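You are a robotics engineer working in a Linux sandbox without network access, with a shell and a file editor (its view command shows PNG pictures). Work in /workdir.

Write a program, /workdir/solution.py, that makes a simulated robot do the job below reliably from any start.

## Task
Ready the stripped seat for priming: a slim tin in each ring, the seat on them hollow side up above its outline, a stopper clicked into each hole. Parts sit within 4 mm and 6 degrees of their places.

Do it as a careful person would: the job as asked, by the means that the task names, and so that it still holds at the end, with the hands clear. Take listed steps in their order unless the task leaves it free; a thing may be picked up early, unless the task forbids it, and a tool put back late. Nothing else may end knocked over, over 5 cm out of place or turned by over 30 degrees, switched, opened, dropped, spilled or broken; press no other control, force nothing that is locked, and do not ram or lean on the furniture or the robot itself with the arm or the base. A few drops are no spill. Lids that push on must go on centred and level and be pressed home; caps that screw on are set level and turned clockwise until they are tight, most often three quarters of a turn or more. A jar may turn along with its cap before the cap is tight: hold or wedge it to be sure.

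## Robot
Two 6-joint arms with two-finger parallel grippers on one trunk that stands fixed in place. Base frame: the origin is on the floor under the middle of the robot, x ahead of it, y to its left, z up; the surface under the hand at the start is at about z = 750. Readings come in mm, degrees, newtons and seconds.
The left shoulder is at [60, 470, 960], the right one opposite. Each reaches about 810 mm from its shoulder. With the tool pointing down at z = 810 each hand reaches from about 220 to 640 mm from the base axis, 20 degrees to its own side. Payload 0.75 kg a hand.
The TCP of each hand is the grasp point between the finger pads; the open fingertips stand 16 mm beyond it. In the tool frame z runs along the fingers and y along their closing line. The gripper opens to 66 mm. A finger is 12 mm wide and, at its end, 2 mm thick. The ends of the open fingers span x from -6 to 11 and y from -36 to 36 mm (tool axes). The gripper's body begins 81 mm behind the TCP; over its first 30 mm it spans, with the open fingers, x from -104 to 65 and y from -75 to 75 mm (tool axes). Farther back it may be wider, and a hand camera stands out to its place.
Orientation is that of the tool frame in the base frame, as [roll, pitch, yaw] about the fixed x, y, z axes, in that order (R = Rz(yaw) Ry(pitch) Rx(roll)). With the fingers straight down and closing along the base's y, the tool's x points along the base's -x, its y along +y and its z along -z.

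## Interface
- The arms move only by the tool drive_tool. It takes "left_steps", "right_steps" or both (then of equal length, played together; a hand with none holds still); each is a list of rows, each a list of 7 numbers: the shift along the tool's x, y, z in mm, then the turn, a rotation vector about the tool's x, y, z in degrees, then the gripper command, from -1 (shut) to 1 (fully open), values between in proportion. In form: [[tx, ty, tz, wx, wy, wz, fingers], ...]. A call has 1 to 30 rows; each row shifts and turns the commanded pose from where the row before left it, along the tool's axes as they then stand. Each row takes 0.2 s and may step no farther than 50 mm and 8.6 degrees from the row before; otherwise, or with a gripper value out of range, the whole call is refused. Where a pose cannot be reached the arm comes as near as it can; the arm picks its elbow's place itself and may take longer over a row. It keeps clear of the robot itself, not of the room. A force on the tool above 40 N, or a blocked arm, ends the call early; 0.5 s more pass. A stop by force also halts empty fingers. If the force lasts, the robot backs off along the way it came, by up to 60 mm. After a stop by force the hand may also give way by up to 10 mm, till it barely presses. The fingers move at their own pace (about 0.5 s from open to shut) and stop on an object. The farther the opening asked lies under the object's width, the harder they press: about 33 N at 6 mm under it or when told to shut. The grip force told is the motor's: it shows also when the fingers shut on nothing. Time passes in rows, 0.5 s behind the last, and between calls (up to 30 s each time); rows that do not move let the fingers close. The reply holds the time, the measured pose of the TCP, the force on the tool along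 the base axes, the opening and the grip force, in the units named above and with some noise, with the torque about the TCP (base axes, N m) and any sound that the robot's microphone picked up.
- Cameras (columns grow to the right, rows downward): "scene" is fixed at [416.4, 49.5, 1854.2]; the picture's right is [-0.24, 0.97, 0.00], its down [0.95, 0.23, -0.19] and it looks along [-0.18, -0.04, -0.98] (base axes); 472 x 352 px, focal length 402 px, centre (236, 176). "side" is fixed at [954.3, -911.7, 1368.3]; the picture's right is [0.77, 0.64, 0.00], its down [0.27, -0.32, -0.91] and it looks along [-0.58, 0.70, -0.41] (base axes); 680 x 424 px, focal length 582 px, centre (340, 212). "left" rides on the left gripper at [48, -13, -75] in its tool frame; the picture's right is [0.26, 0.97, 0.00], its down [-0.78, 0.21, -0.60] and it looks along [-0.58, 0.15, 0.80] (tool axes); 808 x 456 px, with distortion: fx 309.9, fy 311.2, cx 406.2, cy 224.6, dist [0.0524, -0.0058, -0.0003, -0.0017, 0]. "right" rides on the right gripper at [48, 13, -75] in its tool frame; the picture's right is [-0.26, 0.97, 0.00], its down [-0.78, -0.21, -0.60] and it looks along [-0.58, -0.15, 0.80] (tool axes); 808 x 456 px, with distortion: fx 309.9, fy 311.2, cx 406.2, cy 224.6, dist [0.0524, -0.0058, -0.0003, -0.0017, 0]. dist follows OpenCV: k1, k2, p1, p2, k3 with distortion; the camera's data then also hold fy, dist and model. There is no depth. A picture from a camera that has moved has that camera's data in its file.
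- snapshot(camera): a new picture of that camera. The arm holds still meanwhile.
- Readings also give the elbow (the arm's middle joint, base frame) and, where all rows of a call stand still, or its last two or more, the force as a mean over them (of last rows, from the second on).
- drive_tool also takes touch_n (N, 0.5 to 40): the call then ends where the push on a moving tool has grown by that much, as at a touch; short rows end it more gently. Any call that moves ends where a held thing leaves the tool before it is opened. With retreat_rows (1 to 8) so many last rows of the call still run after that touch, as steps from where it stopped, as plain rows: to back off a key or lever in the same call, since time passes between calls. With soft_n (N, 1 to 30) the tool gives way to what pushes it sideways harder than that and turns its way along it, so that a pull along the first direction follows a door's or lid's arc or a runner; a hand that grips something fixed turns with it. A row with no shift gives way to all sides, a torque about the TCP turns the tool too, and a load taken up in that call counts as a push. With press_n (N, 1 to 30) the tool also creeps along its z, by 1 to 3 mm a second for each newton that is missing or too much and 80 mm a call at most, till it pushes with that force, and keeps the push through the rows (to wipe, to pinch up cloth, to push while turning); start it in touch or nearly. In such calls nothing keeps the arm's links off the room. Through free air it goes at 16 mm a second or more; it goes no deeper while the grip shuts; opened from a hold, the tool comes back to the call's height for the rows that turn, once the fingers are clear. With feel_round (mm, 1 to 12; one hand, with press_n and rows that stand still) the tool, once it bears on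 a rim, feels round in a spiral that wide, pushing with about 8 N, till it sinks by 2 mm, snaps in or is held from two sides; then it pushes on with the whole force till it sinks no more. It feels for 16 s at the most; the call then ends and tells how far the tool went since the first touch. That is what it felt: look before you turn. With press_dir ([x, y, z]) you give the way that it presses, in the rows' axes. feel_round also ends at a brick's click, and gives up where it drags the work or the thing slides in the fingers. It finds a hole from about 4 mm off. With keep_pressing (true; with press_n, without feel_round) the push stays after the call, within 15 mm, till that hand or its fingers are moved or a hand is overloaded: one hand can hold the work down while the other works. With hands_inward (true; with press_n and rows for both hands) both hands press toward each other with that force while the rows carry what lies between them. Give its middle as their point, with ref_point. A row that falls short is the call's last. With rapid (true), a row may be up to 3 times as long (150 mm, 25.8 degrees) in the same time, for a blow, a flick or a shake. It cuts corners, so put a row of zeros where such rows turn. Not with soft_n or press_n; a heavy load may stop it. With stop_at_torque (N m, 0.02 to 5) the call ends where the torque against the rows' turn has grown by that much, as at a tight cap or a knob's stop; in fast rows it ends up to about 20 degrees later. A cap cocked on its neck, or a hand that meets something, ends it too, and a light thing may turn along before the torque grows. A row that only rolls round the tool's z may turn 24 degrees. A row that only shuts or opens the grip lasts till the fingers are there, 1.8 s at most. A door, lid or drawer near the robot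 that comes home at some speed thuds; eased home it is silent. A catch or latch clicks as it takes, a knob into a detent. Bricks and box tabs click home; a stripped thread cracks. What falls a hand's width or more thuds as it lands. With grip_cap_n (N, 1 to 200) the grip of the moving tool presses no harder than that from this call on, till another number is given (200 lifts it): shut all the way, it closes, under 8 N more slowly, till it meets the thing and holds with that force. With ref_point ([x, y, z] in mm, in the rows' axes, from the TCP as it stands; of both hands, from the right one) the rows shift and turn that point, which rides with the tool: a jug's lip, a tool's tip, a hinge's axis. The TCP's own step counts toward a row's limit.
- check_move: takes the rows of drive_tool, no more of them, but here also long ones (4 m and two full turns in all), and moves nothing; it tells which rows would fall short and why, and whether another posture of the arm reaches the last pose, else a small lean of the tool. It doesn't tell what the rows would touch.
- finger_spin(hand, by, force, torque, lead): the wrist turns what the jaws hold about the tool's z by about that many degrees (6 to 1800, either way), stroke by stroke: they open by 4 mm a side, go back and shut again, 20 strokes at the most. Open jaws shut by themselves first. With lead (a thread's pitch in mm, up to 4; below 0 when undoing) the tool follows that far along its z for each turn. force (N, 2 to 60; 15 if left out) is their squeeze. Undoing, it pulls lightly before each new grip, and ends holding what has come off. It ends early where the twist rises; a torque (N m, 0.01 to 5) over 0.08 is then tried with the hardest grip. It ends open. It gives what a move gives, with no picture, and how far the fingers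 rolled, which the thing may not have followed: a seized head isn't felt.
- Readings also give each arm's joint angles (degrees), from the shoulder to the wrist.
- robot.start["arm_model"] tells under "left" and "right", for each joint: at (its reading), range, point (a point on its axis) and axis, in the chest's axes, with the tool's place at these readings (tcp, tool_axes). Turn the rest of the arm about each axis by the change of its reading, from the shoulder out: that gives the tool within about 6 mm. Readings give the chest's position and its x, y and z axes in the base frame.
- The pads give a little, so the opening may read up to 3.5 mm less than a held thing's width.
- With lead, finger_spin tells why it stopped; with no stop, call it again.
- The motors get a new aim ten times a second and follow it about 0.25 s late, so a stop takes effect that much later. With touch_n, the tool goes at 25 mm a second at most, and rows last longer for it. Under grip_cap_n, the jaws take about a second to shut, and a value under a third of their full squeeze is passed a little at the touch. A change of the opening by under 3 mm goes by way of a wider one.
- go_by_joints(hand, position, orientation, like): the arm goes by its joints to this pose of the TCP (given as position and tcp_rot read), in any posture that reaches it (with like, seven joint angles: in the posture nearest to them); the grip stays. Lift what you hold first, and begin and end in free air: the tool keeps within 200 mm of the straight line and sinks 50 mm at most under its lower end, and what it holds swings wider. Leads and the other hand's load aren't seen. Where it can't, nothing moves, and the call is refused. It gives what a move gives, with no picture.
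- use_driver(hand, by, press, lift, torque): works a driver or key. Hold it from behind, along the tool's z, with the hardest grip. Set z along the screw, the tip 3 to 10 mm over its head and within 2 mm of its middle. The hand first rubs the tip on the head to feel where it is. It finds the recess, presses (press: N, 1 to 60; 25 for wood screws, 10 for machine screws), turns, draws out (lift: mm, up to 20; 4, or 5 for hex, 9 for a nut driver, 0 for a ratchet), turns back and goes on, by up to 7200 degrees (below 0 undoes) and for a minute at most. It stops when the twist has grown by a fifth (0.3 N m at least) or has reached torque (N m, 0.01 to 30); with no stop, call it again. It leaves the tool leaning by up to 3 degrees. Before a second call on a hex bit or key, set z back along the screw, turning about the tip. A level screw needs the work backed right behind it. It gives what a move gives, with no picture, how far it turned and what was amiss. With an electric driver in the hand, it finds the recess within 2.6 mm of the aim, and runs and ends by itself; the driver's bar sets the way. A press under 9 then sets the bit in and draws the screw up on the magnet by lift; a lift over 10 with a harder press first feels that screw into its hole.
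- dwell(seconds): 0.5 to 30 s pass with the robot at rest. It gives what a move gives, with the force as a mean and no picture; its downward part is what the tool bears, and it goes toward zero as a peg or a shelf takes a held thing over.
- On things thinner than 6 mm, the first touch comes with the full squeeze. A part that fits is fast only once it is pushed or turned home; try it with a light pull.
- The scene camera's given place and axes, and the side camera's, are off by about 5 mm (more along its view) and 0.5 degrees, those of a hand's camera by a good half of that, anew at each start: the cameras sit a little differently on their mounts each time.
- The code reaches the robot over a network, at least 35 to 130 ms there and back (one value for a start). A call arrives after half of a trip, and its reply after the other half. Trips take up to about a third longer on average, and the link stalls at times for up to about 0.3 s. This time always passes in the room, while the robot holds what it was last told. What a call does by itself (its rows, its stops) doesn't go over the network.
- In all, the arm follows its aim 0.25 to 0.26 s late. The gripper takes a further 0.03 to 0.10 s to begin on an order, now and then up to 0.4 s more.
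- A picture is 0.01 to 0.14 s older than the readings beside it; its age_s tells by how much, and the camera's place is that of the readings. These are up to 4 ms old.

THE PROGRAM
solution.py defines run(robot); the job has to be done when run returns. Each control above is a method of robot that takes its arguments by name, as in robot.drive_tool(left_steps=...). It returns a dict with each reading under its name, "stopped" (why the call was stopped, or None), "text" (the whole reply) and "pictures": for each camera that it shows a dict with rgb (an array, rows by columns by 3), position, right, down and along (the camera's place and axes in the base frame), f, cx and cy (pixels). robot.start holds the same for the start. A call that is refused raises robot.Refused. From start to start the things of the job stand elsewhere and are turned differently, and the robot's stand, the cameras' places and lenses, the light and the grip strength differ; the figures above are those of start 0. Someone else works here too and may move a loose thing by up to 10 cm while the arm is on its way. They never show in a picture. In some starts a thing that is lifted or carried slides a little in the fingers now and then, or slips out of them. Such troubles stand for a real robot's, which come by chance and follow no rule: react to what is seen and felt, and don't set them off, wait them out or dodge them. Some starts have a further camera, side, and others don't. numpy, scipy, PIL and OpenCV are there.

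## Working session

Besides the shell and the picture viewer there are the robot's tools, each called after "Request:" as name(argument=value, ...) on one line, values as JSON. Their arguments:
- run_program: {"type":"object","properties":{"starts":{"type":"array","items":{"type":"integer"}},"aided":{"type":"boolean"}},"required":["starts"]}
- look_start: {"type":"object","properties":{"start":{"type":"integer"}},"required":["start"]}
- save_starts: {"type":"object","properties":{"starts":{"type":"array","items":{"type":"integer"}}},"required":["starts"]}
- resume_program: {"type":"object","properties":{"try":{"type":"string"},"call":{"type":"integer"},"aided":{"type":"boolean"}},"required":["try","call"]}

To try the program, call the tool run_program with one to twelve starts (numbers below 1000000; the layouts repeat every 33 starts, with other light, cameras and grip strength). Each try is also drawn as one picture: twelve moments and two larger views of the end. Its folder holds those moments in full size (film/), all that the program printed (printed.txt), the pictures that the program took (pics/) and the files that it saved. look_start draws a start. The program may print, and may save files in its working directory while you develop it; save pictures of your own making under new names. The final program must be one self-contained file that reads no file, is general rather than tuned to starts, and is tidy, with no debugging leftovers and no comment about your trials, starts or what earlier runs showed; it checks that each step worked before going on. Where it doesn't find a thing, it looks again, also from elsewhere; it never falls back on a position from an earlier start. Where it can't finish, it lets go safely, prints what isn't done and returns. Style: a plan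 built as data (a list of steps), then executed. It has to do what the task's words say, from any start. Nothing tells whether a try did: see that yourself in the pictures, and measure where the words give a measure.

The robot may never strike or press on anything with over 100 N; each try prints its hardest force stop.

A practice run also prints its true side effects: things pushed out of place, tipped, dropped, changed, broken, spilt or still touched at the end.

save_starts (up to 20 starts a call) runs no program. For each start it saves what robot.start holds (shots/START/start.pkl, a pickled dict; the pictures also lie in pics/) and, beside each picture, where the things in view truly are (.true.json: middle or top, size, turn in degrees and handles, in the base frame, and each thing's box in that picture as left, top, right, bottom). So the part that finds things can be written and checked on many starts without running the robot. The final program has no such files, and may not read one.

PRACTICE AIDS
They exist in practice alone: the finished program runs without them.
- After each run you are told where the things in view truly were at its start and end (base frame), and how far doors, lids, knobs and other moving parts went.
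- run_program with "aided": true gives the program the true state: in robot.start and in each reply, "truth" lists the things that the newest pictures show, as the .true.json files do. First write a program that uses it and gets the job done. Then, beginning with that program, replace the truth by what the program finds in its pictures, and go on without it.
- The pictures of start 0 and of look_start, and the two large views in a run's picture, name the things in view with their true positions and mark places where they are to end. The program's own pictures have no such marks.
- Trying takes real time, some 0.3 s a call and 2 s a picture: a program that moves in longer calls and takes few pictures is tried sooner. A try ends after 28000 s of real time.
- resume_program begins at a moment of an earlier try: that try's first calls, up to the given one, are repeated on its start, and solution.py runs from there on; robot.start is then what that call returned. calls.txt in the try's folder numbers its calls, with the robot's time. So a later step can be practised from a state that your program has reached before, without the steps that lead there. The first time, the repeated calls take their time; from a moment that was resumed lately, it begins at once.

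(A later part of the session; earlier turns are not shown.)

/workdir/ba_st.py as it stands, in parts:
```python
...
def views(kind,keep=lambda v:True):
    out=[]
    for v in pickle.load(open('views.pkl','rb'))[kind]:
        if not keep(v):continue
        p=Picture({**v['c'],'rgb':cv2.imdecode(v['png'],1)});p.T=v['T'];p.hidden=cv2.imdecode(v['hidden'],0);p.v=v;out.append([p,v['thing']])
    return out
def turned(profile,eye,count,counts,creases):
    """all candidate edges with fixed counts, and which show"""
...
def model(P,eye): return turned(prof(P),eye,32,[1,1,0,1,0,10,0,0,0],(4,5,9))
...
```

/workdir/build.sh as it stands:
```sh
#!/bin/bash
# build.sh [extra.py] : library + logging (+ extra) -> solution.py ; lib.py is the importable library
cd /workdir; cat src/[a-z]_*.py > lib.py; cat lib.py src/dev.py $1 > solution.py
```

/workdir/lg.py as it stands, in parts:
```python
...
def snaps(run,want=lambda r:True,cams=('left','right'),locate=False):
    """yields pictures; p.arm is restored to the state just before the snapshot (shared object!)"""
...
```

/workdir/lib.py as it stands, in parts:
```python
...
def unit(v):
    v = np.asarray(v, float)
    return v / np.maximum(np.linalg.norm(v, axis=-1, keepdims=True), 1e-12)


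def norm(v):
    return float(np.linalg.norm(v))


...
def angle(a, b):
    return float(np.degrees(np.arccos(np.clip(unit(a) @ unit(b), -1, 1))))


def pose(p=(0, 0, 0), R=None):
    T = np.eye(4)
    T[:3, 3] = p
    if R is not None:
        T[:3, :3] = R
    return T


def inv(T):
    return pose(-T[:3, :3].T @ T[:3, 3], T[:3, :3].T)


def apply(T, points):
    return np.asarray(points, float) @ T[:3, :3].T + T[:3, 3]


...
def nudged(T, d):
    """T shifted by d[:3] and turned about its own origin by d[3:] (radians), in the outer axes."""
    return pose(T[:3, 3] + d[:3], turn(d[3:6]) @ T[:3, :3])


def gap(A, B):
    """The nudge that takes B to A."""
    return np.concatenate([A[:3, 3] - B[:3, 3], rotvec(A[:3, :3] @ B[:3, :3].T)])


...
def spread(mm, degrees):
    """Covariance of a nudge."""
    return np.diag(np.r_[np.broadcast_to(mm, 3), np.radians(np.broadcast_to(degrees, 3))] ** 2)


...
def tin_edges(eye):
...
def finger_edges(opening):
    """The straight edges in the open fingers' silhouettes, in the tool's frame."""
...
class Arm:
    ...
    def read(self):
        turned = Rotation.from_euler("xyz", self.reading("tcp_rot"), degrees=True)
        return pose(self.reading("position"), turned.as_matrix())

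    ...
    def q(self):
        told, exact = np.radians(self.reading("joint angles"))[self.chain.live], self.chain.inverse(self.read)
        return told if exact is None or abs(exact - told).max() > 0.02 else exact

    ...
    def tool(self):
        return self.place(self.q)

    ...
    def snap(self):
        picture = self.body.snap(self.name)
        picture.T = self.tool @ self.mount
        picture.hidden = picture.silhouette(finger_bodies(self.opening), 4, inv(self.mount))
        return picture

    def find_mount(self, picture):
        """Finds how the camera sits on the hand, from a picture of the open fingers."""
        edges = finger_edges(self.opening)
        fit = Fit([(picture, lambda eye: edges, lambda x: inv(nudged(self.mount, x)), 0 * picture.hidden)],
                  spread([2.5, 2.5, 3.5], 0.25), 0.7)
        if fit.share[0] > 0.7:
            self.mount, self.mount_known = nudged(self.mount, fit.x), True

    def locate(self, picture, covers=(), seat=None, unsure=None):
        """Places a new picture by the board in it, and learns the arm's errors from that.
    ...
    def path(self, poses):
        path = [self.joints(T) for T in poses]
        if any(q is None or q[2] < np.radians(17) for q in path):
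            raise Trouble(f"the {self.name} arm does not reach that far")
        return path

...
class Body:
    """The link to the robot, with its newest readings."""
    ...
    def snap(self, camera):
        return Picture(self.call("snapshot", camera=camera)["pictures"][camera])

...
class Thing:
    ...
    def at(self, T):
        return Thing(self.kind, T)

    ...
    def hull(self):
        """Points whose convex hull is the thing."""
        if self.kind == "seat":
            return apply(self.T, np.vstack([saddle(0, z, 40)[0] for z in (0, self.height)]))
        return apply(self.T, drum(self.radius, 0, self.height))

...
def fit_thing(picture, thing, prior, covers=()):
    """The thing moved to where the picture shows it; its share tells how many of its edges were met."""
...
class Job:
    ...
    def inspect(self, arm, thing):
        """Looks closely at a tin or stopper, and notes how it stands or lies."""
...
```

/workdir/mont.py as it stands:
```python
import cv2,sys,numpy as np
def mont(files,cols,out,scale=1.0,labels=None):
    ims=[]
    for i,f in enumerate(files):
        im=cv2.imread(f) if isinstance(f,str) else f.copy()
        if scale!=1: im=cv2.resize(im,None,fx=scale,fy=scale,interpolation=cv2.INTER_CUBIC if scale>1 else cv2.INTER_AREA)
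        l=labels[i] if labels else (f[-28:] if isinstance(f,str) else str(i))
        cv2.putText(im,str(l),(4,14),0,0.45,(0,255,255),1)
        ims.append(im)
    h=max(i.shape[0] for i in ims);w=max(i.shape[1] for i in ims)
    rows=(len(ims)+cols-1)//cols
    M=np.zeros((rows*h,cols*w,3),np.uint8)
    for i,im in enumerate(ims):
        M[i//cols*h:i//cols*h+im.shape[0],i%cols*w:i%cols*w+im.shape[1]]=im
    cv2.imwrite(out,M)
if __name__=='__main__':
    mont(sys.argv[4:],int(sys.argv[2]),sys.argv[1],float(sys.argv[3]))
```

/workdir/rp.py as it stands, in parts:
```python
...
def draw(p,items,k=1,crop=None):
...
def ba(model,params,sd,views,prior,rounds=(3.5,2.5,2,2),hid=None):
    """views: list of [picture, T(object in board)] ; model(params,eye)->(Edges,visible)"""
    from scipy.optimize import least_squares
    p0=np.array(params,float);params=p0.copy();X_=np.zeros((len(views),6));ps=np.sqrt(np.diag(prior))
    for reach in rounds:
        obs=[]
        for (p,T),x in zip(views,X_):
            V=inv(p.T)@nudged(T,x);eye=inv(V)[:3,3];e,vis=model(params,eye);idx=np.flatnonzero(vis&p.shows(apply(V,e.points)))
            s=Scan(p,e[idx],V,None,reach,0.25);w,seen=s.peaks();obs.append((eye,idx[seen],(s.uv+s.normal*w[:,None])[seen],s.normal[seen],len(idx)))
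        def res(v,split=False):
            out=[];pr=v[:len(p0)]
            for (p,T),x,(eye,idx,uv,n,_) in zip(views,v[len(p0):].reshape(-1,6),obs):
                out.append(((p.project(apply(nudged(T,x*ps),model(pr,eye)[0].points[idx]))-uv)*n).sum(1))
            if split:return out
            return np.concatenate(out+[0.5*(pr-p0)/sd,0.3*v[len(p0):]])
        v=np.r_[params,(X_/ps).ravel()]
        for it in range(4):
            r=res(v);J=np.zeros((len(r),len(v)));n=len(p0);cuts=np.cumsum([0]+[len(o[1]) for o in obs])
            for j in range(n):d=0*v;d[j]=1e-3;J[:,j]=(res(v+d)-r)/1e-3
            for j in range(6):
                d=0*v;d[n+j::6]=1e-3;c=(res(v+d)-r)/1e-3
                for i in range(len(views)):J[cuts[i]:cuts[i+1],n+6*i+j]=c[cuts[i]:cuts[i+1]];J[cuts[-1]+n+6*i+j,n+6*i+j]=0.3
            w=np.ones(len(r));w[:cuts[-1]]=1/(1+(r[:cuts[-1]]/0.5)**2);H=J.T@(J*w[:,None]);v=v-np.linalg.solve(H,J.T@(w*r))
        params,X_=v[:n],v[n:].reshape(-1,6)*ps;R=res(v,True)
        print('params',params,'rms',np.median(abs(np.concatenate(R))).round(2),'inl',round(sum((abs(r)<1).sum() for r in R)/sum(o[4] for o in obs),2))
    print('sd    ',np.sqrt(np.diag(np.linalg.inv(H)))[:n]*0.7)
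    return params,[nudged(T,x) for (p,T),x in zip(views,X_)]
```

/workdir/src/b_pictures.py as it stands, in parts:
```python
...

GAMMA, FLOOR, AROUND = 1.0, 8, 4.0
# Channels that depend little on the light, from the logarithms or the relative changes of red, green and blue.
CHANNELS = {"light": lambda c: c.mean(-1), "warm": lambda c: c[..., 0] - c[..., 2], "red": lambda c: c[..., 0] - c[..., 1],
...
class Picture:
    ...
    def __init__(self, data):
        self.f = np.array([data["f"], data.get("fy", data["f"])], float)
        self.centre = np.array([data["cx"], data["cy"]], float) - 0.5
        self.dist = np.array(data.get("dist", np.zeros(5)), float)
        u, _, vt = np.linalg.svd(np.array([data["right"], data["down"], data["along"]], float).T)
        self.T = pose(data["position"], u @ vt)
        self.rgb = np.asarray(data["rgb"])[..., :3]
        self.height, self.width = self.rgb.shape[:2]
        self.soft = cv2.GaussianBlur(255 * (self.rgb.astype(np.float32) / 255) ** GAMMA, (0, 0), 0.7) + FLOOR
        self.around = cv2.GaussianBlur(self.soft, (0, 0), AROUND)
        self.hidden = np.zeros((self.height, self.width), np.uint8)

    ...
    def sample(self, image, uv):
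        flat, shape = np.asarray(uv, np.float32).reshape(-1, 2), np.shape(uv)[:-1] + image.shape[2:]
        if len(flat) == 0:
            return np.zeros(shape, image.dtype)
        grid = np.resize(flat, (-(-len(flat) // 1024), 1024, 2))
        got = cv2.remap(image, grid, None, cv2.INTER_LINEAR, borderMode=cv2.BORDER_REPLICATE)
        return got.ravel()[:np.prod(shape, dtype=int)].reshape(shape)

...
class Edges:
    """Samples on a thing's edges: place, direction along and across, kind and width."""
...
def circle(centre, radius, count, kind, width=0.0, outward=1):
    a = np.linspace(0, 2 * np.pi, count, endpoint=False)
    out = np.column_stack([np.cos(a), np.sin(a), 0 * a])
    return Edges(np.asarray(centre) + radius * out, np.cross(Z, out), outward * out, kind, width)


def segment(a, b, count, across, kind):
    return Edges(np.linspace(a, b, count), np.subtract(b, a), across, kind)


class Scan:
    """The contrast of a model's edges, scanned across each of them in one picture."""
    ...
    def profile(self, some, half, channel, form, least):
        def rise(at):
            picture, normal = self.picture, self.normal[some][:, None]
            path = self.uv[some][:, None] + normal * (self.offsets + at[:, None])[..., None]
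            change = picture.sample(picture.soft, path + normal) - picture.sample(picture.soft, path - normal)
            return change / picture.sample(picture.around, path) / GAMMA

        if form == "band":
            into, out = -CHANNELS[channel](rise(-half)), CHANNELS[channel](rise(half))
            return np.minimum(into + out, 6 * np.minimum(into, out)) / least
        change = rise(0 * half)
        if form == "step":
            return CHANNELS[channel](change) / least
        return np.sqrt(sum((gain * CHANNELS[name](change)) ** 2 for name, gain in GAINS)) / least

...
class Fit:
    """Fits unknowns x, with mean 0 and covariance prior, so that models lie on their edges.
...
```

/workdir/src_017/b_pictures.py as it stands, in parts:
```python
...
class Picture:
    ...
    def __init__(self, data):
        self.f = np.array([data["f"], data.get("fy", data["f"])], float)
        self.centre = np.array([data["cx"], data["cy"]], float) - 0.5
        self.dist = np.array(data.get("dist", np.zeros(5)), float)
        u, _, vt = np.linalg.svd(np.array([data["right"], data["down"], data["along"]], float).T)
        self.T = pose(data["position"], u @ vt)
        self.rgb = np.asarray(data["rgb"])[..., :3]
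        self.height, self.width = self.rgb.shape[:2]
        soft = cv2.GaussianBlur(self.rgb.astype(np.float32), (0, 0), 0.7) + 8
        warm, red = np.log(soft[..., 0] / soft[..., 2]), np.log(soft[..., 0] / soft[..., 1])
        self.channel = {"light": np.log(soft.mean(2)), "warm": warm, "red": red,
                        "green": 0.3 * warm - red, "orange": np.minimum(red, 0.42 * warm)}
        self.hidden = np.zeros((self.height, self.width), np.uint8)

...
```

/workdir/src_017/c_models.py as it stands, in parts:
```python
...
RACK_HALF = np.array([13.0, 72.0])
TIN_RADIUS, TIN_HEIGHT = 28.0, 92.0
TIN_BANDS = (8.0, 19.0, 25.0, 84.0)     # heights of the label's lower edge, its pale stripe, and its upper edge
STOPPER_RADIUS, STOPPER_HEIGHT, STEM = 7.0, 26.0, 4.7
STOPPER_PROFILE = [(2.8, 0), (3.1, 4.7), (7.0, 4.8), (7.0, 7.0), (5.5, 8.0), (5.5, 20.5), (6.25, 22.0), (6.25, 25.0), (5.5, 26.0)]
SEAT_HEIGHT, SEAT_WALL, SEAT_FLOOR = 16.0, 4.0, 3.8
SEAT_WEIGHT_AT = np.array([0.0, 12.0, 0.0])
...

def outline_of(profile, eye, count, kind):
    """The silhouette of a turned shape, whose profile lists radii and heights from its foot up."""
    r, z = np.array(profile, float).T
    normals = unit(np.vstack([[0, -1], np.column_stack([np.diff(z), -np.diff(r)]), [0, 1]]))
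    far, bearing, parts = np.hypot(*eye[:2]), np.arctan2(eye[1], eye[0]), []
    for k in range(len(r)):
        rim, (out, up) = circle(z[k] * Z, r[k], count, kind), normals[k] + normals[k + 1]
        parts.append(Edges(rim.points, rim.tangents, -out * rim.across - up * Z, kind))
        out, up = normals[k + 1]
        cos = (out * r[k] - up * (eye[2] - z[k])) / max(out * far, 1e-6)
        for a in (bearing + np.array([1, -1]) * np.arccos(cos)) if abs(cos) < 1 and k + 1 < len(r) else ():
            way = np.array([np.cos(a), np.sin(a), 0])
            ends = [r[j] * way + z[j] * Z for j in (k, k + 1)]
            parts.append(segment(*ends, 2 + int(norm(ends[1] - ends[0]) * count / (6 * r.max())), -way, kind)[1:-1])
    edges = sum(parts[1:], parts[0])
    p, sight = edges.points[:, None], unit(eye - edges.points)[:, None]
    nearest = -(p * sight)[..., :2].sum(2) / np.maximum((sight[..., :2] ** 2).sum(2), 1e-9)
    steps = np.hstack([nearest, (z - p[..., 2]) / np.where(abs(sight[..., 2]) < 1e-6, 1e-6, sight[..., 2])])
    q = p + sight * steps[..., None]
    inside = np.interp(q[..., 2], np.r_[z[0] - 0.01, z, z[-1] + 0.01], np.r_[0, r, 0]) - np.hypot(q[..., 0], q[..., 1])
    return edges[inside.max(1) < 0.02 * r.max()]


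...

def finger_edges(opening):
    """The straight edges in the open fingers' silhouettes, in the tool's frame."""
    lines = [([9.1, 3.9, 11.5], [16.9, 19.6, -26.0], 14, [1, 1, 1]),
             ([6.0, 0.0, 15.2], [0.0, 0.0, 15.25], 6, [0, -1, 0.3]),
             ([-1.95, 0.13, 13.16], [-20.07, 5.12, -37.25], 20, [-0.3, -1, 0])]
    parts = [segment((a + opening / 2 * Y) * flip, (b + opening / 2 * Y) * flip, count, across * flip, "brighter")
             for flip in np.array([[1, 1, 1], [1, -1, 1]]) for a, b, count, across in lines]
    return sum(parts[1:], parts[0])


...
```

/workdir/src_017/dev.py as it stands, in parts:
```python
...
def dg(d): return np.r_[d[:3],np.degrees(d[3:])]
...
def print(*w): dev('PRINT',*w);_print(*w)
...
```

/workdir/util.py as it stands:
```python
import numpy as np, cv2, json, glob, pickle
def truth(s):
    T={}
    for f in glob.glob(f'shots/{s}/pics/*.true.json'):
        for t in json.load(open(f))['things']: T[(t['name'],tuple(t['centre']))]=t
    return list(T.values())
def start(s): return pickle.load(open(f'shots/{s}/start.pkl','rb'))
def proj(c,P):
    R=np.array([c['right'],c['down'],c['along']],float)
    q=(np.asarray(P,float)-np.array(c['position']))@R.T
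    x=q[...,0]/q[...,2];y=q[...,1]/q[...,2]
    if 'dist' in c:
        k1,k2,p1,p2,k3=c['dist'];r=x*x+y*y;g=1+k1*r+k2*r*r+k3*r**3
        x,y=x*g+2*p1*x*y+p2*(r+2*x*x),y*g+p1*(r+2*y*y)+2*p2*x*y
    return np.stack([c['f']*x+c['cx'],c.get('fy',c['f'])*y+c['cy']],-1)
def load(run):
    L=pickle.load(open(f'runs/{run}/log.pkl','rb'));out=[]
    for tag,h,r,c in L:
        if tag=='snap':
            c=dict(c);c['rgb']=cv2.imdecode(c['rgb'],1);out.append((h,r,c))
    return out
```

View /workdir/v/a.png

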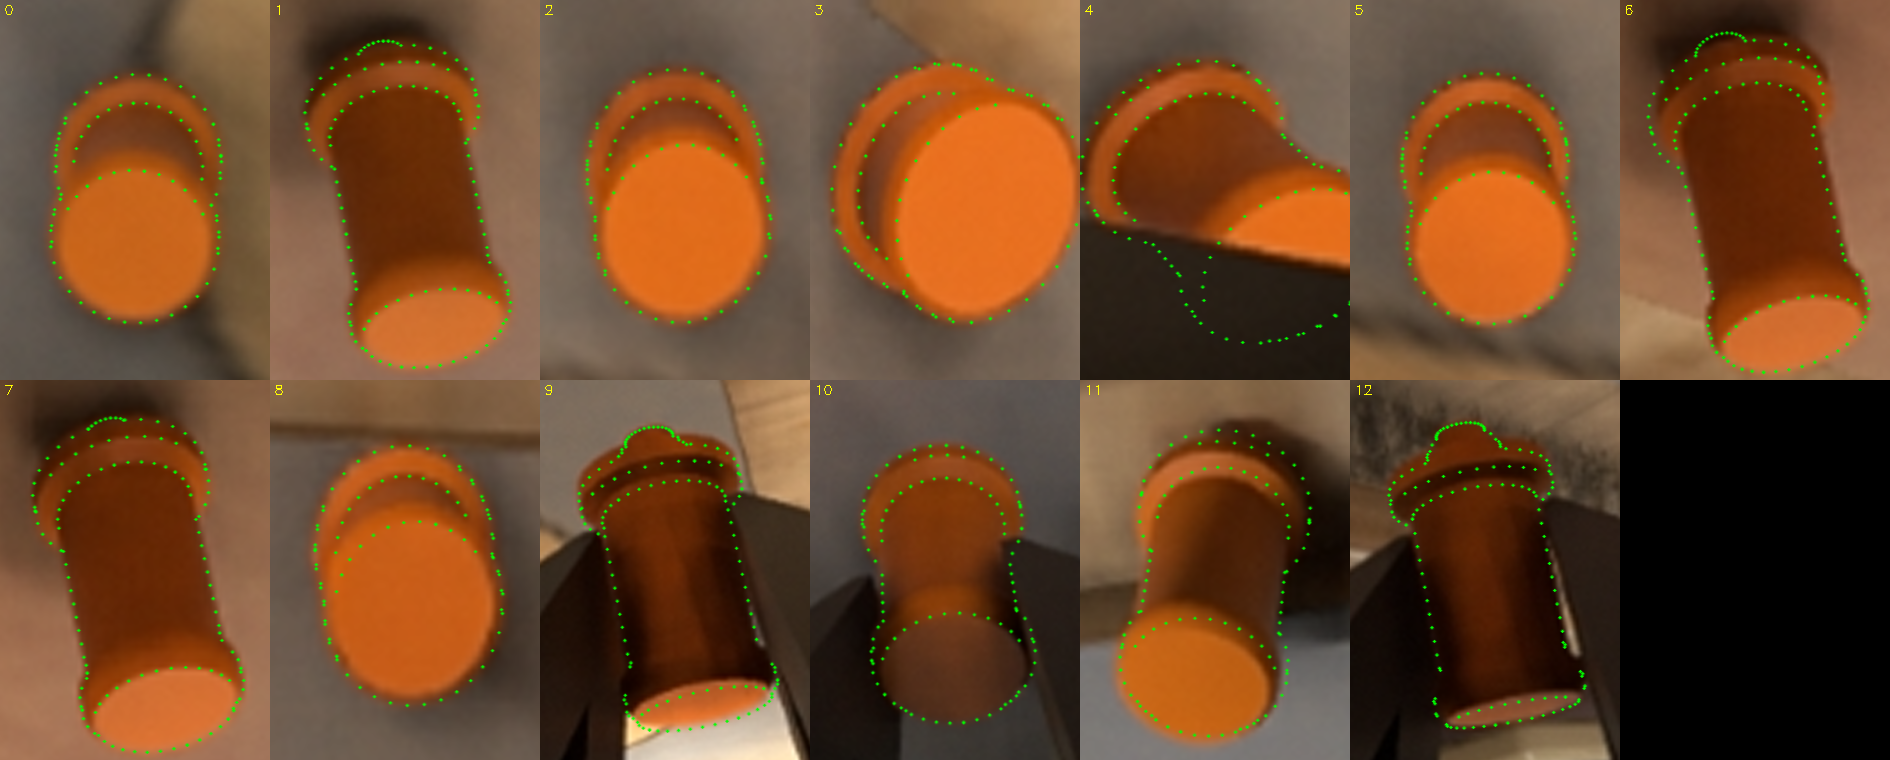

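```bash
cd /workdir && cat > u4.py <<'E'
from lg import *
from scipy.ndimage import map_coordinates
for run in ('017_start0','017_start27','017_start3'):
  for cam in('left','right'):
    prof=[]
    for p in itertools.islice(snaps(run,lambda r:r[cam+'_width']>65,cams=(cam,)),1,8):
        e=finger_edges(p.arm.opening);s=Scan(p,e,inv(p.mount),0*p.hidden,3,.25);t=np.arange(-6,6.01,.25)
        g=p.rgb.astype(float).mean(2);path=s.uv[:,None]+s.normal[:,None]*t[:,None]
        I=map_coordinates(g,[path[...,1],path[...,0]],order=3);lo,hi=I[:,:6].mean(1),I[:,-6:].mean(1)
        ok=(hi>3*lo)&(hi<220)&(I[:,-8:].std(1)<3)&(I[:,:8].std(1)<2);prof+=list(I[ok])
    P=np.array(prof);out=[]
    for g in(.5,1,1.5,2.2):
        Q=np.maximum(P,0)**g;Q=(Q-Q[:,:6].mean(1)[:,None])/(Q[:,-6:].mean(1)-Q[:,:6].mean(1))[:,None]
        c=[np.array([t[np.argmax(q>l)]-.25*(q[np.argmax(q>l)]-l)/(q[np.argmax(q>l)]-q[np.argmax(q>l)-1]) for q in Q]) for l in(.1,.5,.9)]
        out.append(f'g{g}: mid {np.median(c[1]):.2f} lo {np.median(c[1]-c[0]):.2f} hi {np.median(c[2]-c[1]):.2f}')
    print(run[9:],cam,len(P),' | '.join(out))
E
python u4.py
```

```text
0 left 179 g0.5: mid 0.14 lo 0.69 hi 0.78 | g1: mid 0.29 lo 0.74 hi 0.72 | g1.5: mid 0.39 lo 0.75 hi 0.67 | g2.2: mid 0.52 lo 0.73 hi 0.59
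0 right 136 g0.5: mid 0.14 lo 0.84 hi 0.98 | g1: mid 0.29 lo 0.89 hi 0.91 | g1.5: mid 0.42 lo 0.91 hi 0.85 | g2.2: mid 0.58 lo 0.88 hi 0.76
27 left 248 g0.5: mid 0.14 lo 0.56 hi 0.61 | g1: mid 0.26 lo 0.60 hi 0.56 | g1.5: mid 0.35 lo 0.61 hi 0.50 | g2.2: mid 0.46 lo 0.58 hi 0.43
27 right 237 g0.5: mid 0.18 lo 0.63 hi 0.69 | g1: mid 0.31 lo 0.67 hi 0.63 | g1.5: mid 0.42 lo 0.68 hi 0.57 | g2.2: mid 0.55 lo 0.64 hi 0.49
3 left 136 g0.5: mid 0.15 lo 0.63 hi 0.72 | g1: mid 0.27 lo 0.67 hi 0.66 | g1.5: mid 0.38 lo 0.67 hi 0.60 | g2.2: mid 0.50 lo 0.66 hi 0.53
3 right 295 g0.5: mid 0.19 lo 0.73 hi 0.81 | g1: mid 0.34 lo 0.77 hi 0.75 | g1.5: mid 0.49 lo 0.78 hi 0.68 | g2.2: mid 0.63 lo 0.74 hi 0.60
```

```bash
cd /workdir && python - <<'E'
s=open('src/b_pictures.py').read()
s=s.replace('''255 * (self.rgb.astype(np.float32) / 255) ** GAMMA, (0, 0), 0.7) + FLOOR''','''self.rgb.astype(np.float32), (0, 0), 0.7) + 8''').replace('(0, 0), AROUND)','(0, 0), 4)').replace('GAMMA, FLOOR, AROUND = 1.0, 8, 4.0\n','')
old=s[s.index('        def rise(at):'):s.index('        if form == "band"')]
s=s.replace(old,'''        def rise(at):
            path = uv + normal * (self.offsets + at[:, None])[..., None]
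            return (picture.sample(picture.soft, path + normal) - picture.sample(picture.soft, path - normal)) / level

        # The light's level is held fixed over stretches of the scan, or edges would shift toward their dark side.
        picture, uv, normal = self.picture, self.uv[some][:, None], self.normal[some][:, None]
        level = picture.sample(picture.around, uv + normal * 12 * np.rint(self.offsets / 12)[:, None])
''')
open('src/b_pictures.py','w').write(s)
E
./build.sh; cat > u5.py <<'E'
import ba_st
from ba_st import *
for kind in('any','orange'):
    ba_st.KIND=kind
    V=views('stopper',lambda v:v['d']<200)
    P=[2.25,3.35,1.8,4.7,7.4,6.3,5.7,7.2,21,6.7,23.8,24.9,5.95,26]
    W=[]
    for p,T in V:
        best=None
        for a in(0,-4,4):
            S=nudged(T@pose(13*Z),np.r_[0,0,0,np.radians(a)*p.v['tool'][:3,1]])
            f=Fit([(p,lambda eye:(lambda e,v:e[v])(*model(P,eye)),lambda x:inv(p.T)@nudged(S,x)@pose(-13*Z),None)],spread([1,1,.7],[1.5,1.5,.1]))
            if best is None or f.share[0]>best[0]+.02:best=f.share[0],nudged(S,f.x)@pose(-13*Z)
        W.append((p,T,best))
    print(np.array([b[0] for _,_,b in W]))
    G=[[p,T,b[1]] for p,T,b in W if b[0]>.75]
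    import rp,inspect
    src=inspect.getsource(rp.ba).replace('X_=np.zeros((len(views),6))','X_=X0');g=dict(vars(rp));g['X0']=np.array([gap(c,b) for a,b,c in G]);exec(src,g)
    P,Ts=g['ba'](model,P,np.array([.5,.3,.5,.3,1,1,1,1,1,1,1,1,1,.05]),[v[:2] for v in G],spread([.8,.8,.4],[1,1,.1]),rounds=(1.5,1.5,1.5))
E
python u5.py
```

```text
[0.86 0.9  0.93 0.94 0.92 0.91 0.96 0.95 0.9  0.93 0.94 0.93 0.96 0.95 0.88 0.97 0.95 0.87 0.92 0.97 0.94 0.96 0.93 0.91 0.93 0.96 0.93]
params [ 2.21  3.56  1.69  4.29  7.39  6.14  5.78  6.97 20.91  6.7  23.59 24.76  5.9  25.95] rms 0.18 inl 0.91
params [ 2.2   3.52  1.61  4.23  7.38  6.12  5.79  6.96 20.96  6.7  23.55 24.75  5.89 25.94] rms 0.17 inl 0.91
params [ 2.21  3.43  1.53  4.22  7.38  6.11  5.79  6.95 20.95  6.71 23.52 24.75  5.89 25.94] rms 0.17 inl 0.91
sd     [0.06 0.22 0.22 0.06 0.02 0.06 0.02 0.06 0.35 0.02 0.14 0.1  0.03 0.06]
[0.88 0.9  0.94 0.94 0.88 0.93 0.95 0.94 0.9  0.9  0.94 0.92 0.96 0.93 0.89 0.96 0.82 0.88 0.91 0.96 0.93 0.96 0.88 0.88 0.92 0.93 0.87]
params [ 2.23  3.6   1.65  4.38  7.43  6.22  5.79  7.03 20.91  6.73 23.6  24.81  5.93 25.98] rms 0.19 inl 0.9
params [ 2.24  3.52  1.53  4.27  7.42  6.17  5.8   6.99 20.92  6.74 23.52 24.81  5.89 25.96] rms 0.18 inl 0.89
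params [ 2.24  3.45  1.47  4.25  7.41  6.16  5.81  6.98 20.95  6.74 23.5  24.83  5.88 25.97] rms 0.17 inl 0.89
sd     [0.06 0.21 0.22 0.07 0.02 0.06 0.02 0.06 0.36 0.02 0.14 0.1  0.03 0.06]
```

```bash
cd /workdir && cat > u6.py <<'E'
from ba_st import *
V=views('tin');ims=[]
for i in(13,15,32,37,50,52,54,60,66,87,108,113,44,104):
    p,T=V[i];eye=apply(inv(T),p.T[:3,3]);ims.append(draw(p,[(apply(T,tin_edges(eye).points),(0,0,255))],p.v['d']/125,(apply(T,55*Z),270,400)))
mont(ims,7,'v/a.png')
E
python u6.py
```

```text
(no output)
```

View /workdir/v/a.png

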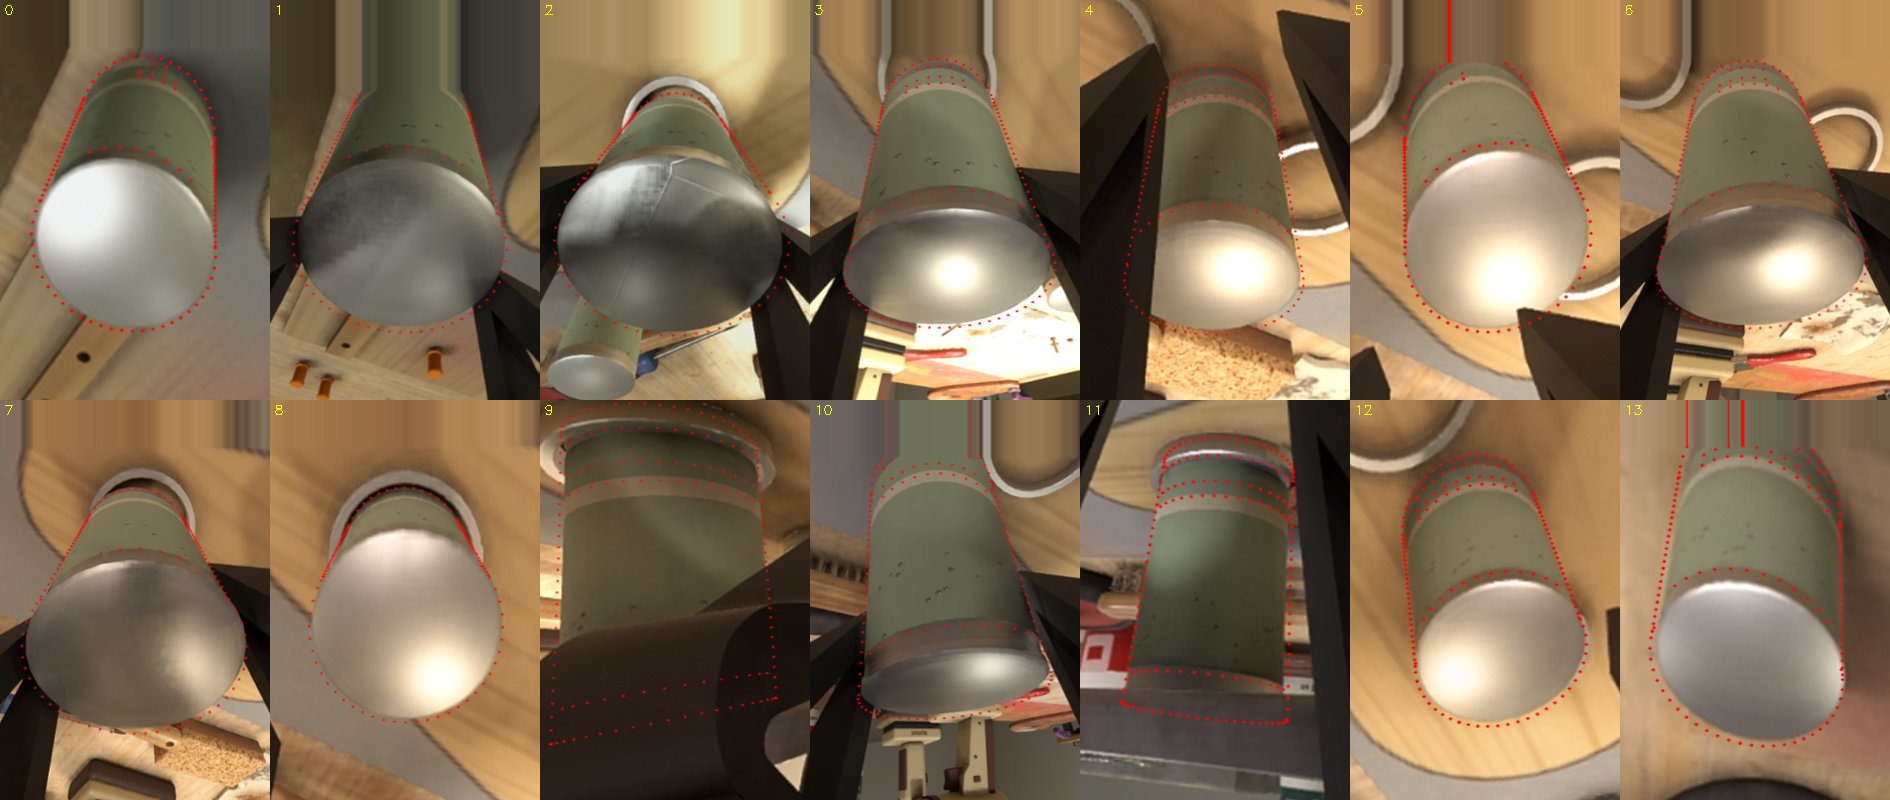

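```bash
cd /workdir && cat > ba_tin.py <<'E'
import ba_st
from ba_st import *
def model(P,eye):
    R,rt,zt,b0,b1,b2,b3,H=P
    e,vis=turned([(rt,0),(R,92-zt),(R,zt),(rt,H)],eye,48,[0,24,0],(3,))
    e.kind=np.where((e.points[:,2]>10)&(e.points[:,2]<82),'greener','any');vis&=e.points[:,2]>9
    for z,way in zip((b0,b1,b2,b3),(1,-1,1,-1)):
        band=circle(z*Z,R,40,'greener');vis=np.r_[vis,(unit(eye-band.points)*band.across).sum(1)>.15];e=e+Edges(band.points,band.tangents,way*Z,'greener')
    return e,vis
V=views('tin',lambda v:v['d']<300 and not(v['n']>255 and v['run']=='017_start0') and not(v['n']>375 and v['run'][-1]=='7') and not(v['n']>150 and v['run'][-1]=='3'))[::2];print(len(V))
P,Ts=ba(model,[27.8,26.8,91,8,24,30,84,92],np.array([1,1,1,2,2,2,2,.1]),V,spread([.8,.8,.4],[.4,.4,.1]),rounds=(4,2.5,1.5))
D=np.array([dg(gap(T,v[1])) for T,v in zip(Ts,V)]);print(D.mean(0),D.std(0))
ims=[]
for (p,_),T in list(zip(V,Ts))[::2][:14]:
    e,vis=model(P,apply(inv(T),p.T[:3,3]));ims.append(draw(p,[(apply(T,e.points[vis]),(0,0,255))],p.v['d']/125,(apply(T,55*Z),270,400)))
mont(ims,7,'v/a.png')
E
time python ba_tin.py
```

```text
34
params [27.29 27.18 91.71  9.84 24.29 31.   83.95 91.9 ] rms 0.24 inl 0.79
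params [27.24 27.34 91.96  9.86 24.46 31.24 84.36 91.87] rms 0.2 inl 0.85
params [27.24 27.37 91.98 10.01 24.54 31.33 84.35 91.85] rms 0.19 inl 0.86
sd     [0.04 0.04 0.13 0.28 0.23 0.21 0.15 0.13]
[-0.25 -0.15 -0.17  0.03 -0.23 -0.  ] [0.43 0.6  0.45 0.54 0.26 0.  ]
real	0m12.061s
user	0m12.944s
sys	0m0.628s
```

View /workdir/v/a.png

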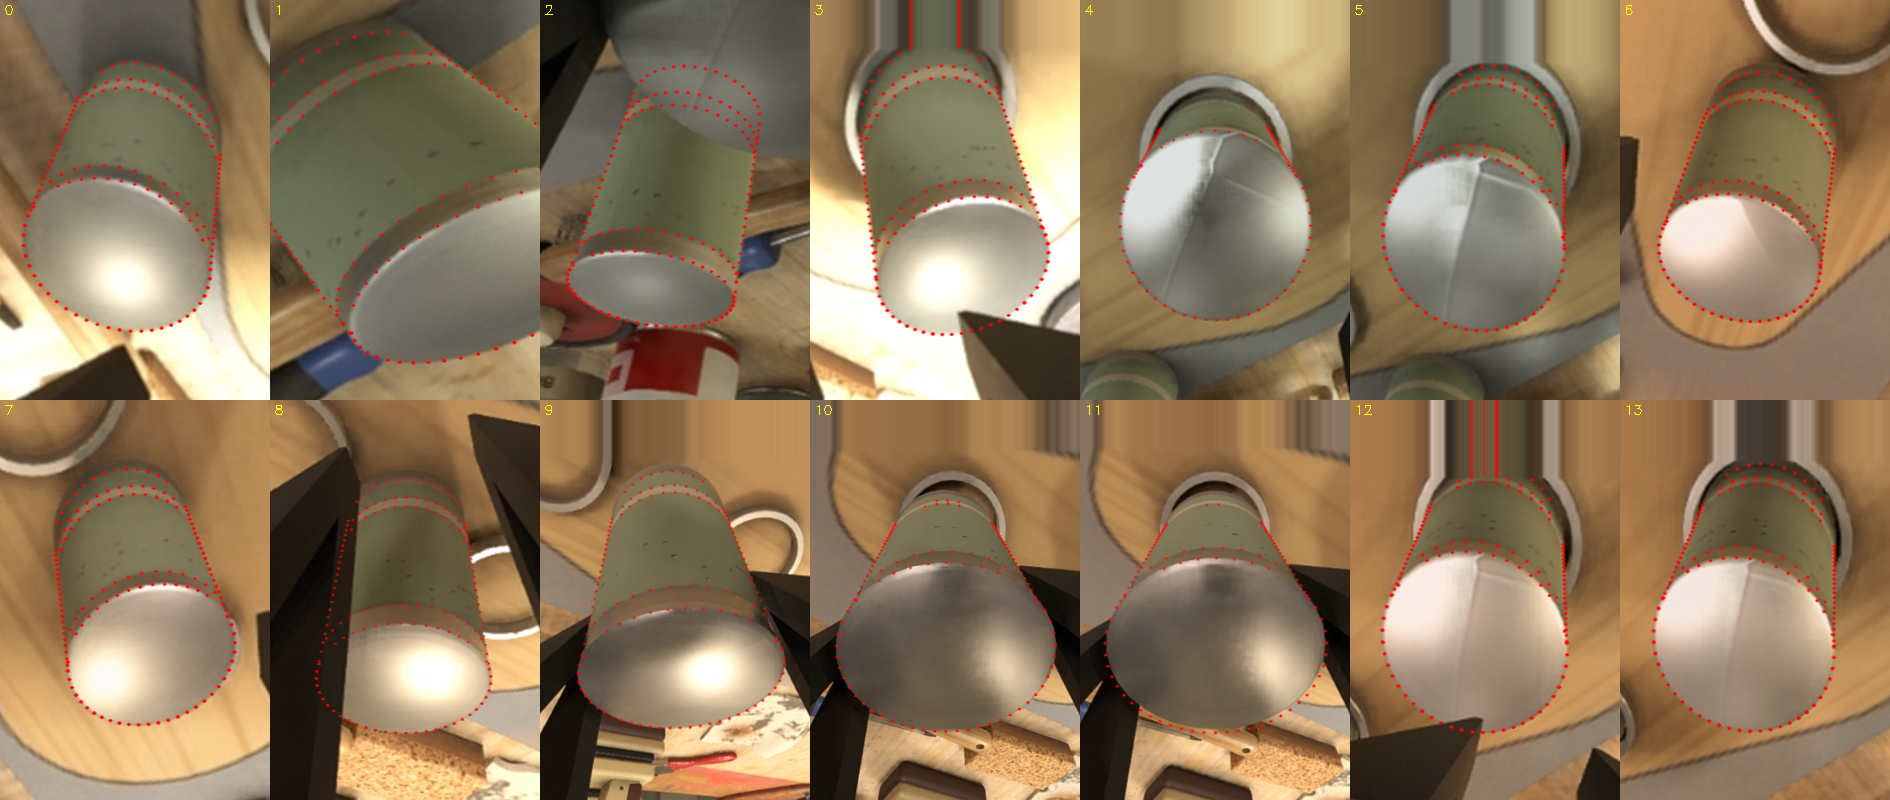

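```bash
cd /workdir && python - <<'E'
s=open('src/c_models.py').read()
s=s.replace('TIN_RADIUS, TIN_HEIGHT = 28.0, 92.0','TIN_RADIUS, TIN_HEIGHT = 27.3, 92.0').replace('(8.0, 19.0, 25.0, 84.0) ','(10.0, 24.5, 31.3, 84.4) ')
s=s.replace('STOPPER_RADIUS, STOPPER_HEIGHT, STEM = 7.0, 26.0, 4.7','STOPPER_RADIUS, STOPPER_HEIGHT, STEM = 7.0, 26.0, 4.5')
old=s[s.index('STOPPER_PROFILE ='):s.index('SEAT_HEIGHT, SEAT_WALL')]
s=s.replace(old,'''STOPPER_PROFILE = [(2.2, 0), (3.4, 1.5), (3.4, 4.2), (7.4, 4.25), (7.4, 6.15), (5.8, 7.0), (5.8, 21.0), (6.72, 23.5),
                   (6.72, 24.8), (5.9, 26.0)]
''')
old=s[s.index('def outline_of'):s.index('def finger_edges')]
s=s.replace(old,'''def turned_edges(profile, creases, eye, count, kind):
    """The silhouette and the creases of a turned shape, whose profile lists radii and heights from its foot up."""
    r, z = np.array(profile, float).T
    normals = unit(np.vstack([[0, -1], np.column_stack([np.diff(z), -np.diff(r)]), [0, 1]]))
    far, bearing, parts = np.hypot(*eye[:2]), np.arctan2(eye[1], eye[0]), []
    for k in range(len(r)):
        rim, (out, up) = circle(z[k] * Z, r[k], max(int(count * r[k] / r.max()), 8), kind), normals[k] + normals[k + 1]
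        parts.append(Edges(rim.points, rim.tangents, -out * rim.across - up * Z, kind))
        out, up = normals[k + 1]
        cos = (out * r[k] - up * (eye[2] - z[k])) / max(out * far, 1e-6)
        for a in (bearing + np.array([1, -1]) * np.arccos(cos)) if abs(cos) < 1 and k + 1 < len(r) else ():
            way = np.array([np.cos(a), np.sin(a), 0])
            ends = [r[j] * way + z[j] * Z for j in (k, k + 1)]
            parts.append(segment(*ends, 2 + int(norm(ends[1] - ends[0]) * count / (6 * r.max())), -way, kind)[1:-1])
    edges = sum(parts[1:], parts[0])
    p, sight = edges.points[:, None], unit(eye - edges.points)[:, None]
    nearest = -(p * sight)[..., :2].sum(2) / np.maximum((sight[..., :2] ** 2).sum(2), 1e-9)
    steps = np.hstack([nearest, (z - p[..., 2]) / np.where(abs(sight[..., 2]) < 1e-6, 1e-6, sight[..., 2])])
    q = p + sight * steps[..., None]
    inside = np.interp(q[..., 2], np.r_[z[0] - 0.01, z, z[-1] + 0.01], np.r_[0, r, 0]) - np.hypot(q[..., 0], q[..., 1])
    depth, before = inside.max(1) / r.max(), (inside * (steps > 0)).max(1) / r.max()
    crease = np.isin(edges.points[:, 2], z[creases]) & (before < 0.02) & (depth > 0.12)
    edges.kind = np.where(crease, "any", edges.kind)
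    return edges[crease | (depth < 0.02)]


def stopper_edges(eye):
    return turned_edges(STOPPER_PROFILE, [3, 4, 5, 9], eye, 32, "orange")


def tin_edges(eye):
    edges = turned_edges([(TIN_RADIUS, 0), (TIN_RADIUS, TIN_HEIGHT)], [0, 1], eye, 48, "any")
    on_label = (edges.points[:, 2] > TIN_BANDS[0]) & (edges.points[:, 2] < TIN_BANDS[-1])
    edges.kind = np.where(on_label, "greener", "any")
    for z, way in zip(TIN_BANDS, (1, -1, 1, -1)):
        band = circle(z * Z, TIN_RADIUS, 40, "greener")
        facing = (unit(eye - band.points) * band.across).sum(1) > 0.2
        edges += Edges(band.points, band.tangents, way * Z, "greener")[facing]
    return edges


''')
old=s[s.index('    lines = [([9.1'):s.index('    parts = [segment((a + opening')]
s=s.replace(old,'''    lines = [([9.15, 3.95, 11.55], [16.95, 19.65, -25.95], 14, [1, 1, 1]),
             ([6.0, -0.08, 15.22], [0.0, -0.08, 15.27], 6, [0, -1, 0.3]),
             ([-1.97, 0.05, 13.16], [-20.09, 5.05, -37.25], 20, [-0.3, -1, 0])]
''')
open('src/c_models.py','w').write(s)
E
./build.sh; cat > u7.py <<'E'
from lg import *
from util import start
# mount statistics over the 33 starts
D={'left':[],'right':[]}
class F:
    def __init__(s,st):s.start=st
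    def snapshot(s,camera):return s.start
for k in range(33):
    b=Body(F(start(k)))
    for a in b.arms:
        m=a.mount.copy();a.find_mount(a.snap())
        if a.mount_known:D[a.name].append(dg(gap(a.mount,m)))
for h in D:print(h,len(D[h]),np.mean(D[h],0),np.std(D[h],0))
E
python u7.py; cat > u8.py <<'E'
from lg import *
import sys
def fit_held(p,T):
    q=copy.copy(p);q.T=p.mount;th=p.held.at(T)
    c=pose(th.height/2*Z)
    F=[fit_thing(q,th.at(nudged(T@c,np.r_[0,0,0,0,np.radians(a),0])@inv(c)),spread([1.5,0.4,1.5],[1,3,1])) for a in(0,-7,7)]
    return max(F,key=lambda t:t.share),[round(t.share,2) for t in F]
for run in ('017_start0','017_start27','017_start3'):
  for p in snaps(run):
    if not p.held or p.held.kind!=sys.argv[1] or not any(k in p.tag for k in('take','put','push_in')):continue
    if run[-1]=='3' and p.n>300 and p.n%3:continue
    seat=[t for t in p.true if t.kind=='seat']
    if 'push_in' in p.tag and seat:f=p.arm.locate(p,[t.hull() for t in p.true if t.kind=='stopper'],seat[0],spread([.4,.4,.1],[.1,.1,.3]))
    else:f=p.arm.locate(p,[t.hull() for t in p.true])
    t,sh=fit_held(p,p.held.T);w=t.at(p.arm.tool@t.T);tr=min((t for t in p.true if t.kind==w.kind),key=lambda t:norm(t.middle-w.middle))
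    print(run[9:],p.n,p.name[0],'loc' if f else '---',t.middle,'lean %.0f'%angle(t.T[:3,2],-Z),'err',w.middle-tr.middle,'tilt %.1f'%w.tilt,tr.t['tilt'],np.array(sh))
E
python u8.py stopper
```

```text
left 33 [-0.24 -0.07  0.36 -0.06 -0.01 -0.11] [2.17 1.57 3.09 0.12 0.13 0.17]
right 33 [ 0.28  0.32 -0.    0.04 -0.03  0.05] [2.19 1.78 3.17 0.15 0.14 0.14]
0 39 r loc [ 3.01  0.57 13.02] lean 7 err [-2.7  -1.56  3.48] tilt 6.7 1 [0.69 0.77 0.37]
0 41 r loc [ 2.94  0.58 13.25] lean 8 err [-2.68  0.38  4.78] tilt 4.8 2 [0.73 0.77 0.62]
0 271 r loc [ 4.77  0.17 13.45] lean 41 err [-0.46 -0.23 -1.15] tilt 1.0 1 [0.79 0.77 0.8 ]
0 285 r loc [ 9.14  0.52 16.26] lean 36 err [-1.38 -2.95  2.02] tilt 1.5 5 [0.71 0.59 0.59]
0 290 r loc [ 9.3   0.65 15.81] lean 35 err [-0.96 -2.39  2.99] tilt 3.1 8 [0.46 0.38 0.46]
0 301 r --- [ 8.85  0.46 17.34] lean 37 err [-0.82 -0.46  2.08] tilt 3.6 7 [0.61 0.53 0.61]
0 332 r --- [ 1.26  0.34 11.17] lean 38 err [1.92 1.53 3.37] tilt 3.9 0 [0.71 0.57 0.74]
0 344 r loc [-0.36  0.59 10.98] lean 32 err [-1.84 -1.78 13.16] tilt 9.0 2 [0.14 0.18 0.33]
0 346 r loc [-6.1   0.67 19.66] lean 39 err [ 0.13 -1.74  3.83] tilt 0.6 1 [0.65 0.59 0.6 ]
0 368 r --- [ 2.66  0.47 11.95] lean 6 err [-1.6  -0.58  2.74] tilt 8.2 1 [0.71 0.73 0.46]
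0 380 r loc [ 3.09  0.71 12.44] lean 6 err [-2.26 -1.46  6.41] tilt 4.1 4 [0.72 0.75 0.6 ]
0 385 r loc [ 3.12  0.81 12.36] lean 6 err [-2.18 -1.6   4.45] tilt 5.6 2 [0.77 0.81 0.68]
0 396 r loc [ 3.43  0.65 12.09] lean 2 err [-2.1  -1.69  4.95] tilt 0.3 9 [0.74 0.77 0.75]
27 37 r loc [ 3.15  0.41 10.67] lean 1 err [-1.62 -0.89  4.25] tilt 0.7 1 [0.71 0.7  0.59]
27 39 r --- [ 3.79  0.35 10.89] lean 8 err [-1.51  0.82  3.85] tilt 2.2 6 [0.73 0.75 0.68]
27 74 r loc [ 3.69  0.24 11.96] lean 6 err [-1.99 -2.08  4.43] tilt 7.0 2 [0.69 0.73 0.37]
27 76 r --- [ 3.17  0.16 13.2 ] lean 6 err [-0.99  1.43  2.72] tilt 3.5 3 [0.74 0.69 0.64]
27 396 r loc [ 6.78  0.08 11.74] lean 44 err [-1.03 -0.44 -0.27] tilt 2.5 1 [0.83 0.82 0.82]
27 445 r loc [ 5.11  0.19 14.06] lean 41 err [-0.55  0.56 -0.13] tilt 1.4 2 [0.78 0.73 0.81]
27 490 r loc [ 4.42  0.13 12.64] lean 38 err [ 0.46 -0.7  -0.24] tilt 2.0 1 [0.83 0.83 0.83]
3 40 r loc [ 7.43  0.47 14.65] lean 4 err [-1.23 -2.83  3.44] tilt 7.5 1 [0.78 0.8  0.79]
3 42 r --- [ 6.37  0.38 16.7 ] lean 9 err [-1.95  1.2   1.86] tilt 1.7 2 [0.83 0.74 0.78]
3 187 l loc [ 3.5  -0.41 15.19] lean 21 err [-0.63 -0.99  1.7 ] tilt 2.6 0 [0.72 0.7  0.53]
3 198 l loc [ 3.17 -0.17 16.4 ] lean 23 err [-0.86 -0.32  1.64] tilt 0.9 2 [0.82 0.79 0.82]
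3 203 l --- [ 2.94 -0.08 17.06] lean 24 err [-0.05 -0.3   0.54] tilt 1.7 2 [0.82 0.76 0.83]
3 210 l loc [ 3.14 -0.07 16.74] lean 24 err [ 0.31 -0.3   0.56] tilt 1.7 2 [0.78 0.77 0.82]
3 217 l loc [ 2.96 -0.02 17.2 ] lean 25 err [-0.19 -1.06  0.39] tilt 1.2 1 [0.8  0.81 0.86]
3 228 l loc [ 2.86  0.03 17.43] lean 25 err [ 0.32 -0.68  0.23] tilt 0.9 1 [0.82 0.74 0.85]
3 252 r loc [ 5.33  0.18 11.45] lean 45 err [-0.55 -0.08 -0.48] tilt 1.3 1 [0.83 0.82 0.81]
3 266 r loc [ 5.89  0.31 10.23] lean 43 err [-1.61 -1.04  1.77] tilt 9.8 13 [0.5  0.52 0.77]
3 271 r loc [ 5.88  0.32 10.44] lean 43 err [-0.84 -1.28  0.89] tilt 10.9 14 [0.53 0.52 0.84]
3 283 r loc [6.06 0.34 9.76] lean 42 err [-2.1  -0.89  1.26] tilt 9.7 14 [0.49 0.51 0.82]
3 294 r loc [ 6.02  0.33 10.06] lean 43 err [-1.8  -0.7   1.69] tilt 11.3 14 [0.55 0.54 0.84]
3 303 r loc [ 5.96  0.35 10.17] lean 42 err [-1.78 -0.65  1.68] tilt 9.4 13 [0.56 0.54 0.84]
3 318 r loc [5.98 0.36 9.99] lean 42 err [-1.91 -1.28  1.68] tilt 9.6 13 [0.49 0.52 0.74]
3 339 r loc [6.05 0.35 9.83] lean 42 err [-1.18 -1.1   2.11] tilt 9.2 13 [0.8  0.57 0.81]
3 348 r loc [6.   0.36 9.93] lean 42 err [-1.05 -0.68  1.79] tilt 9.1 13 [0.53 0.56 0.77]
3 399 l --- [ 5.41 -0.1  14.44] lean 22 err [-0.95  1.61  2.5 ] tilt 2.4 2 [0.78 0.69 0.73]
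3 441 l loc [ 5.57 -0.26 14.64] lean 30 err [-0.05  0.85  2.33] tilt 8.6 11 [0.72 0.64 0.75]
3 474 l loc [ 5.31 -0.14 15.58] lean 34 err [ 0.08 -0.21  1.67] tilt 8.4 9 [0.77 0.65 0.83]
3 552 l --- [ 3.34 -0.18 14.91] lean 26 err [-0.4  -0.46  1.79] tilt 4.5 5 [0.82 0.83 0.84]
3 585 l loc [ 4.51 -0.43 11.86] lean 28 err [-1.41  1.08  3.19] tilt 6.3 10 [0.65 0.67 0.7 ]
3 627 l --- [ 6.51 -0.47 10.64] lean 27 err [-1.73  2.48  3.21] tilt 3.3 18 [0.66 0.58 0.58]
3 693 r loc [ 5.75  0.15 17.03] lean 30 err [-0.67 -1.68  1.78] tilt 1.2 3 [0.6  0.6  0.55]
3 708 r loc [ 5.61  0.1  18.17] lean 27 err [-0.13 -1.35  0.56] tilt 2.2 3 [0.62 0.6  0.58]
3 729 r loc [ 5.46  0.22 18.02] lean 31 err [ 0.05 -0.17  0.34] tilt 0.7 2 [0.71 0.66 0.7 ]
```

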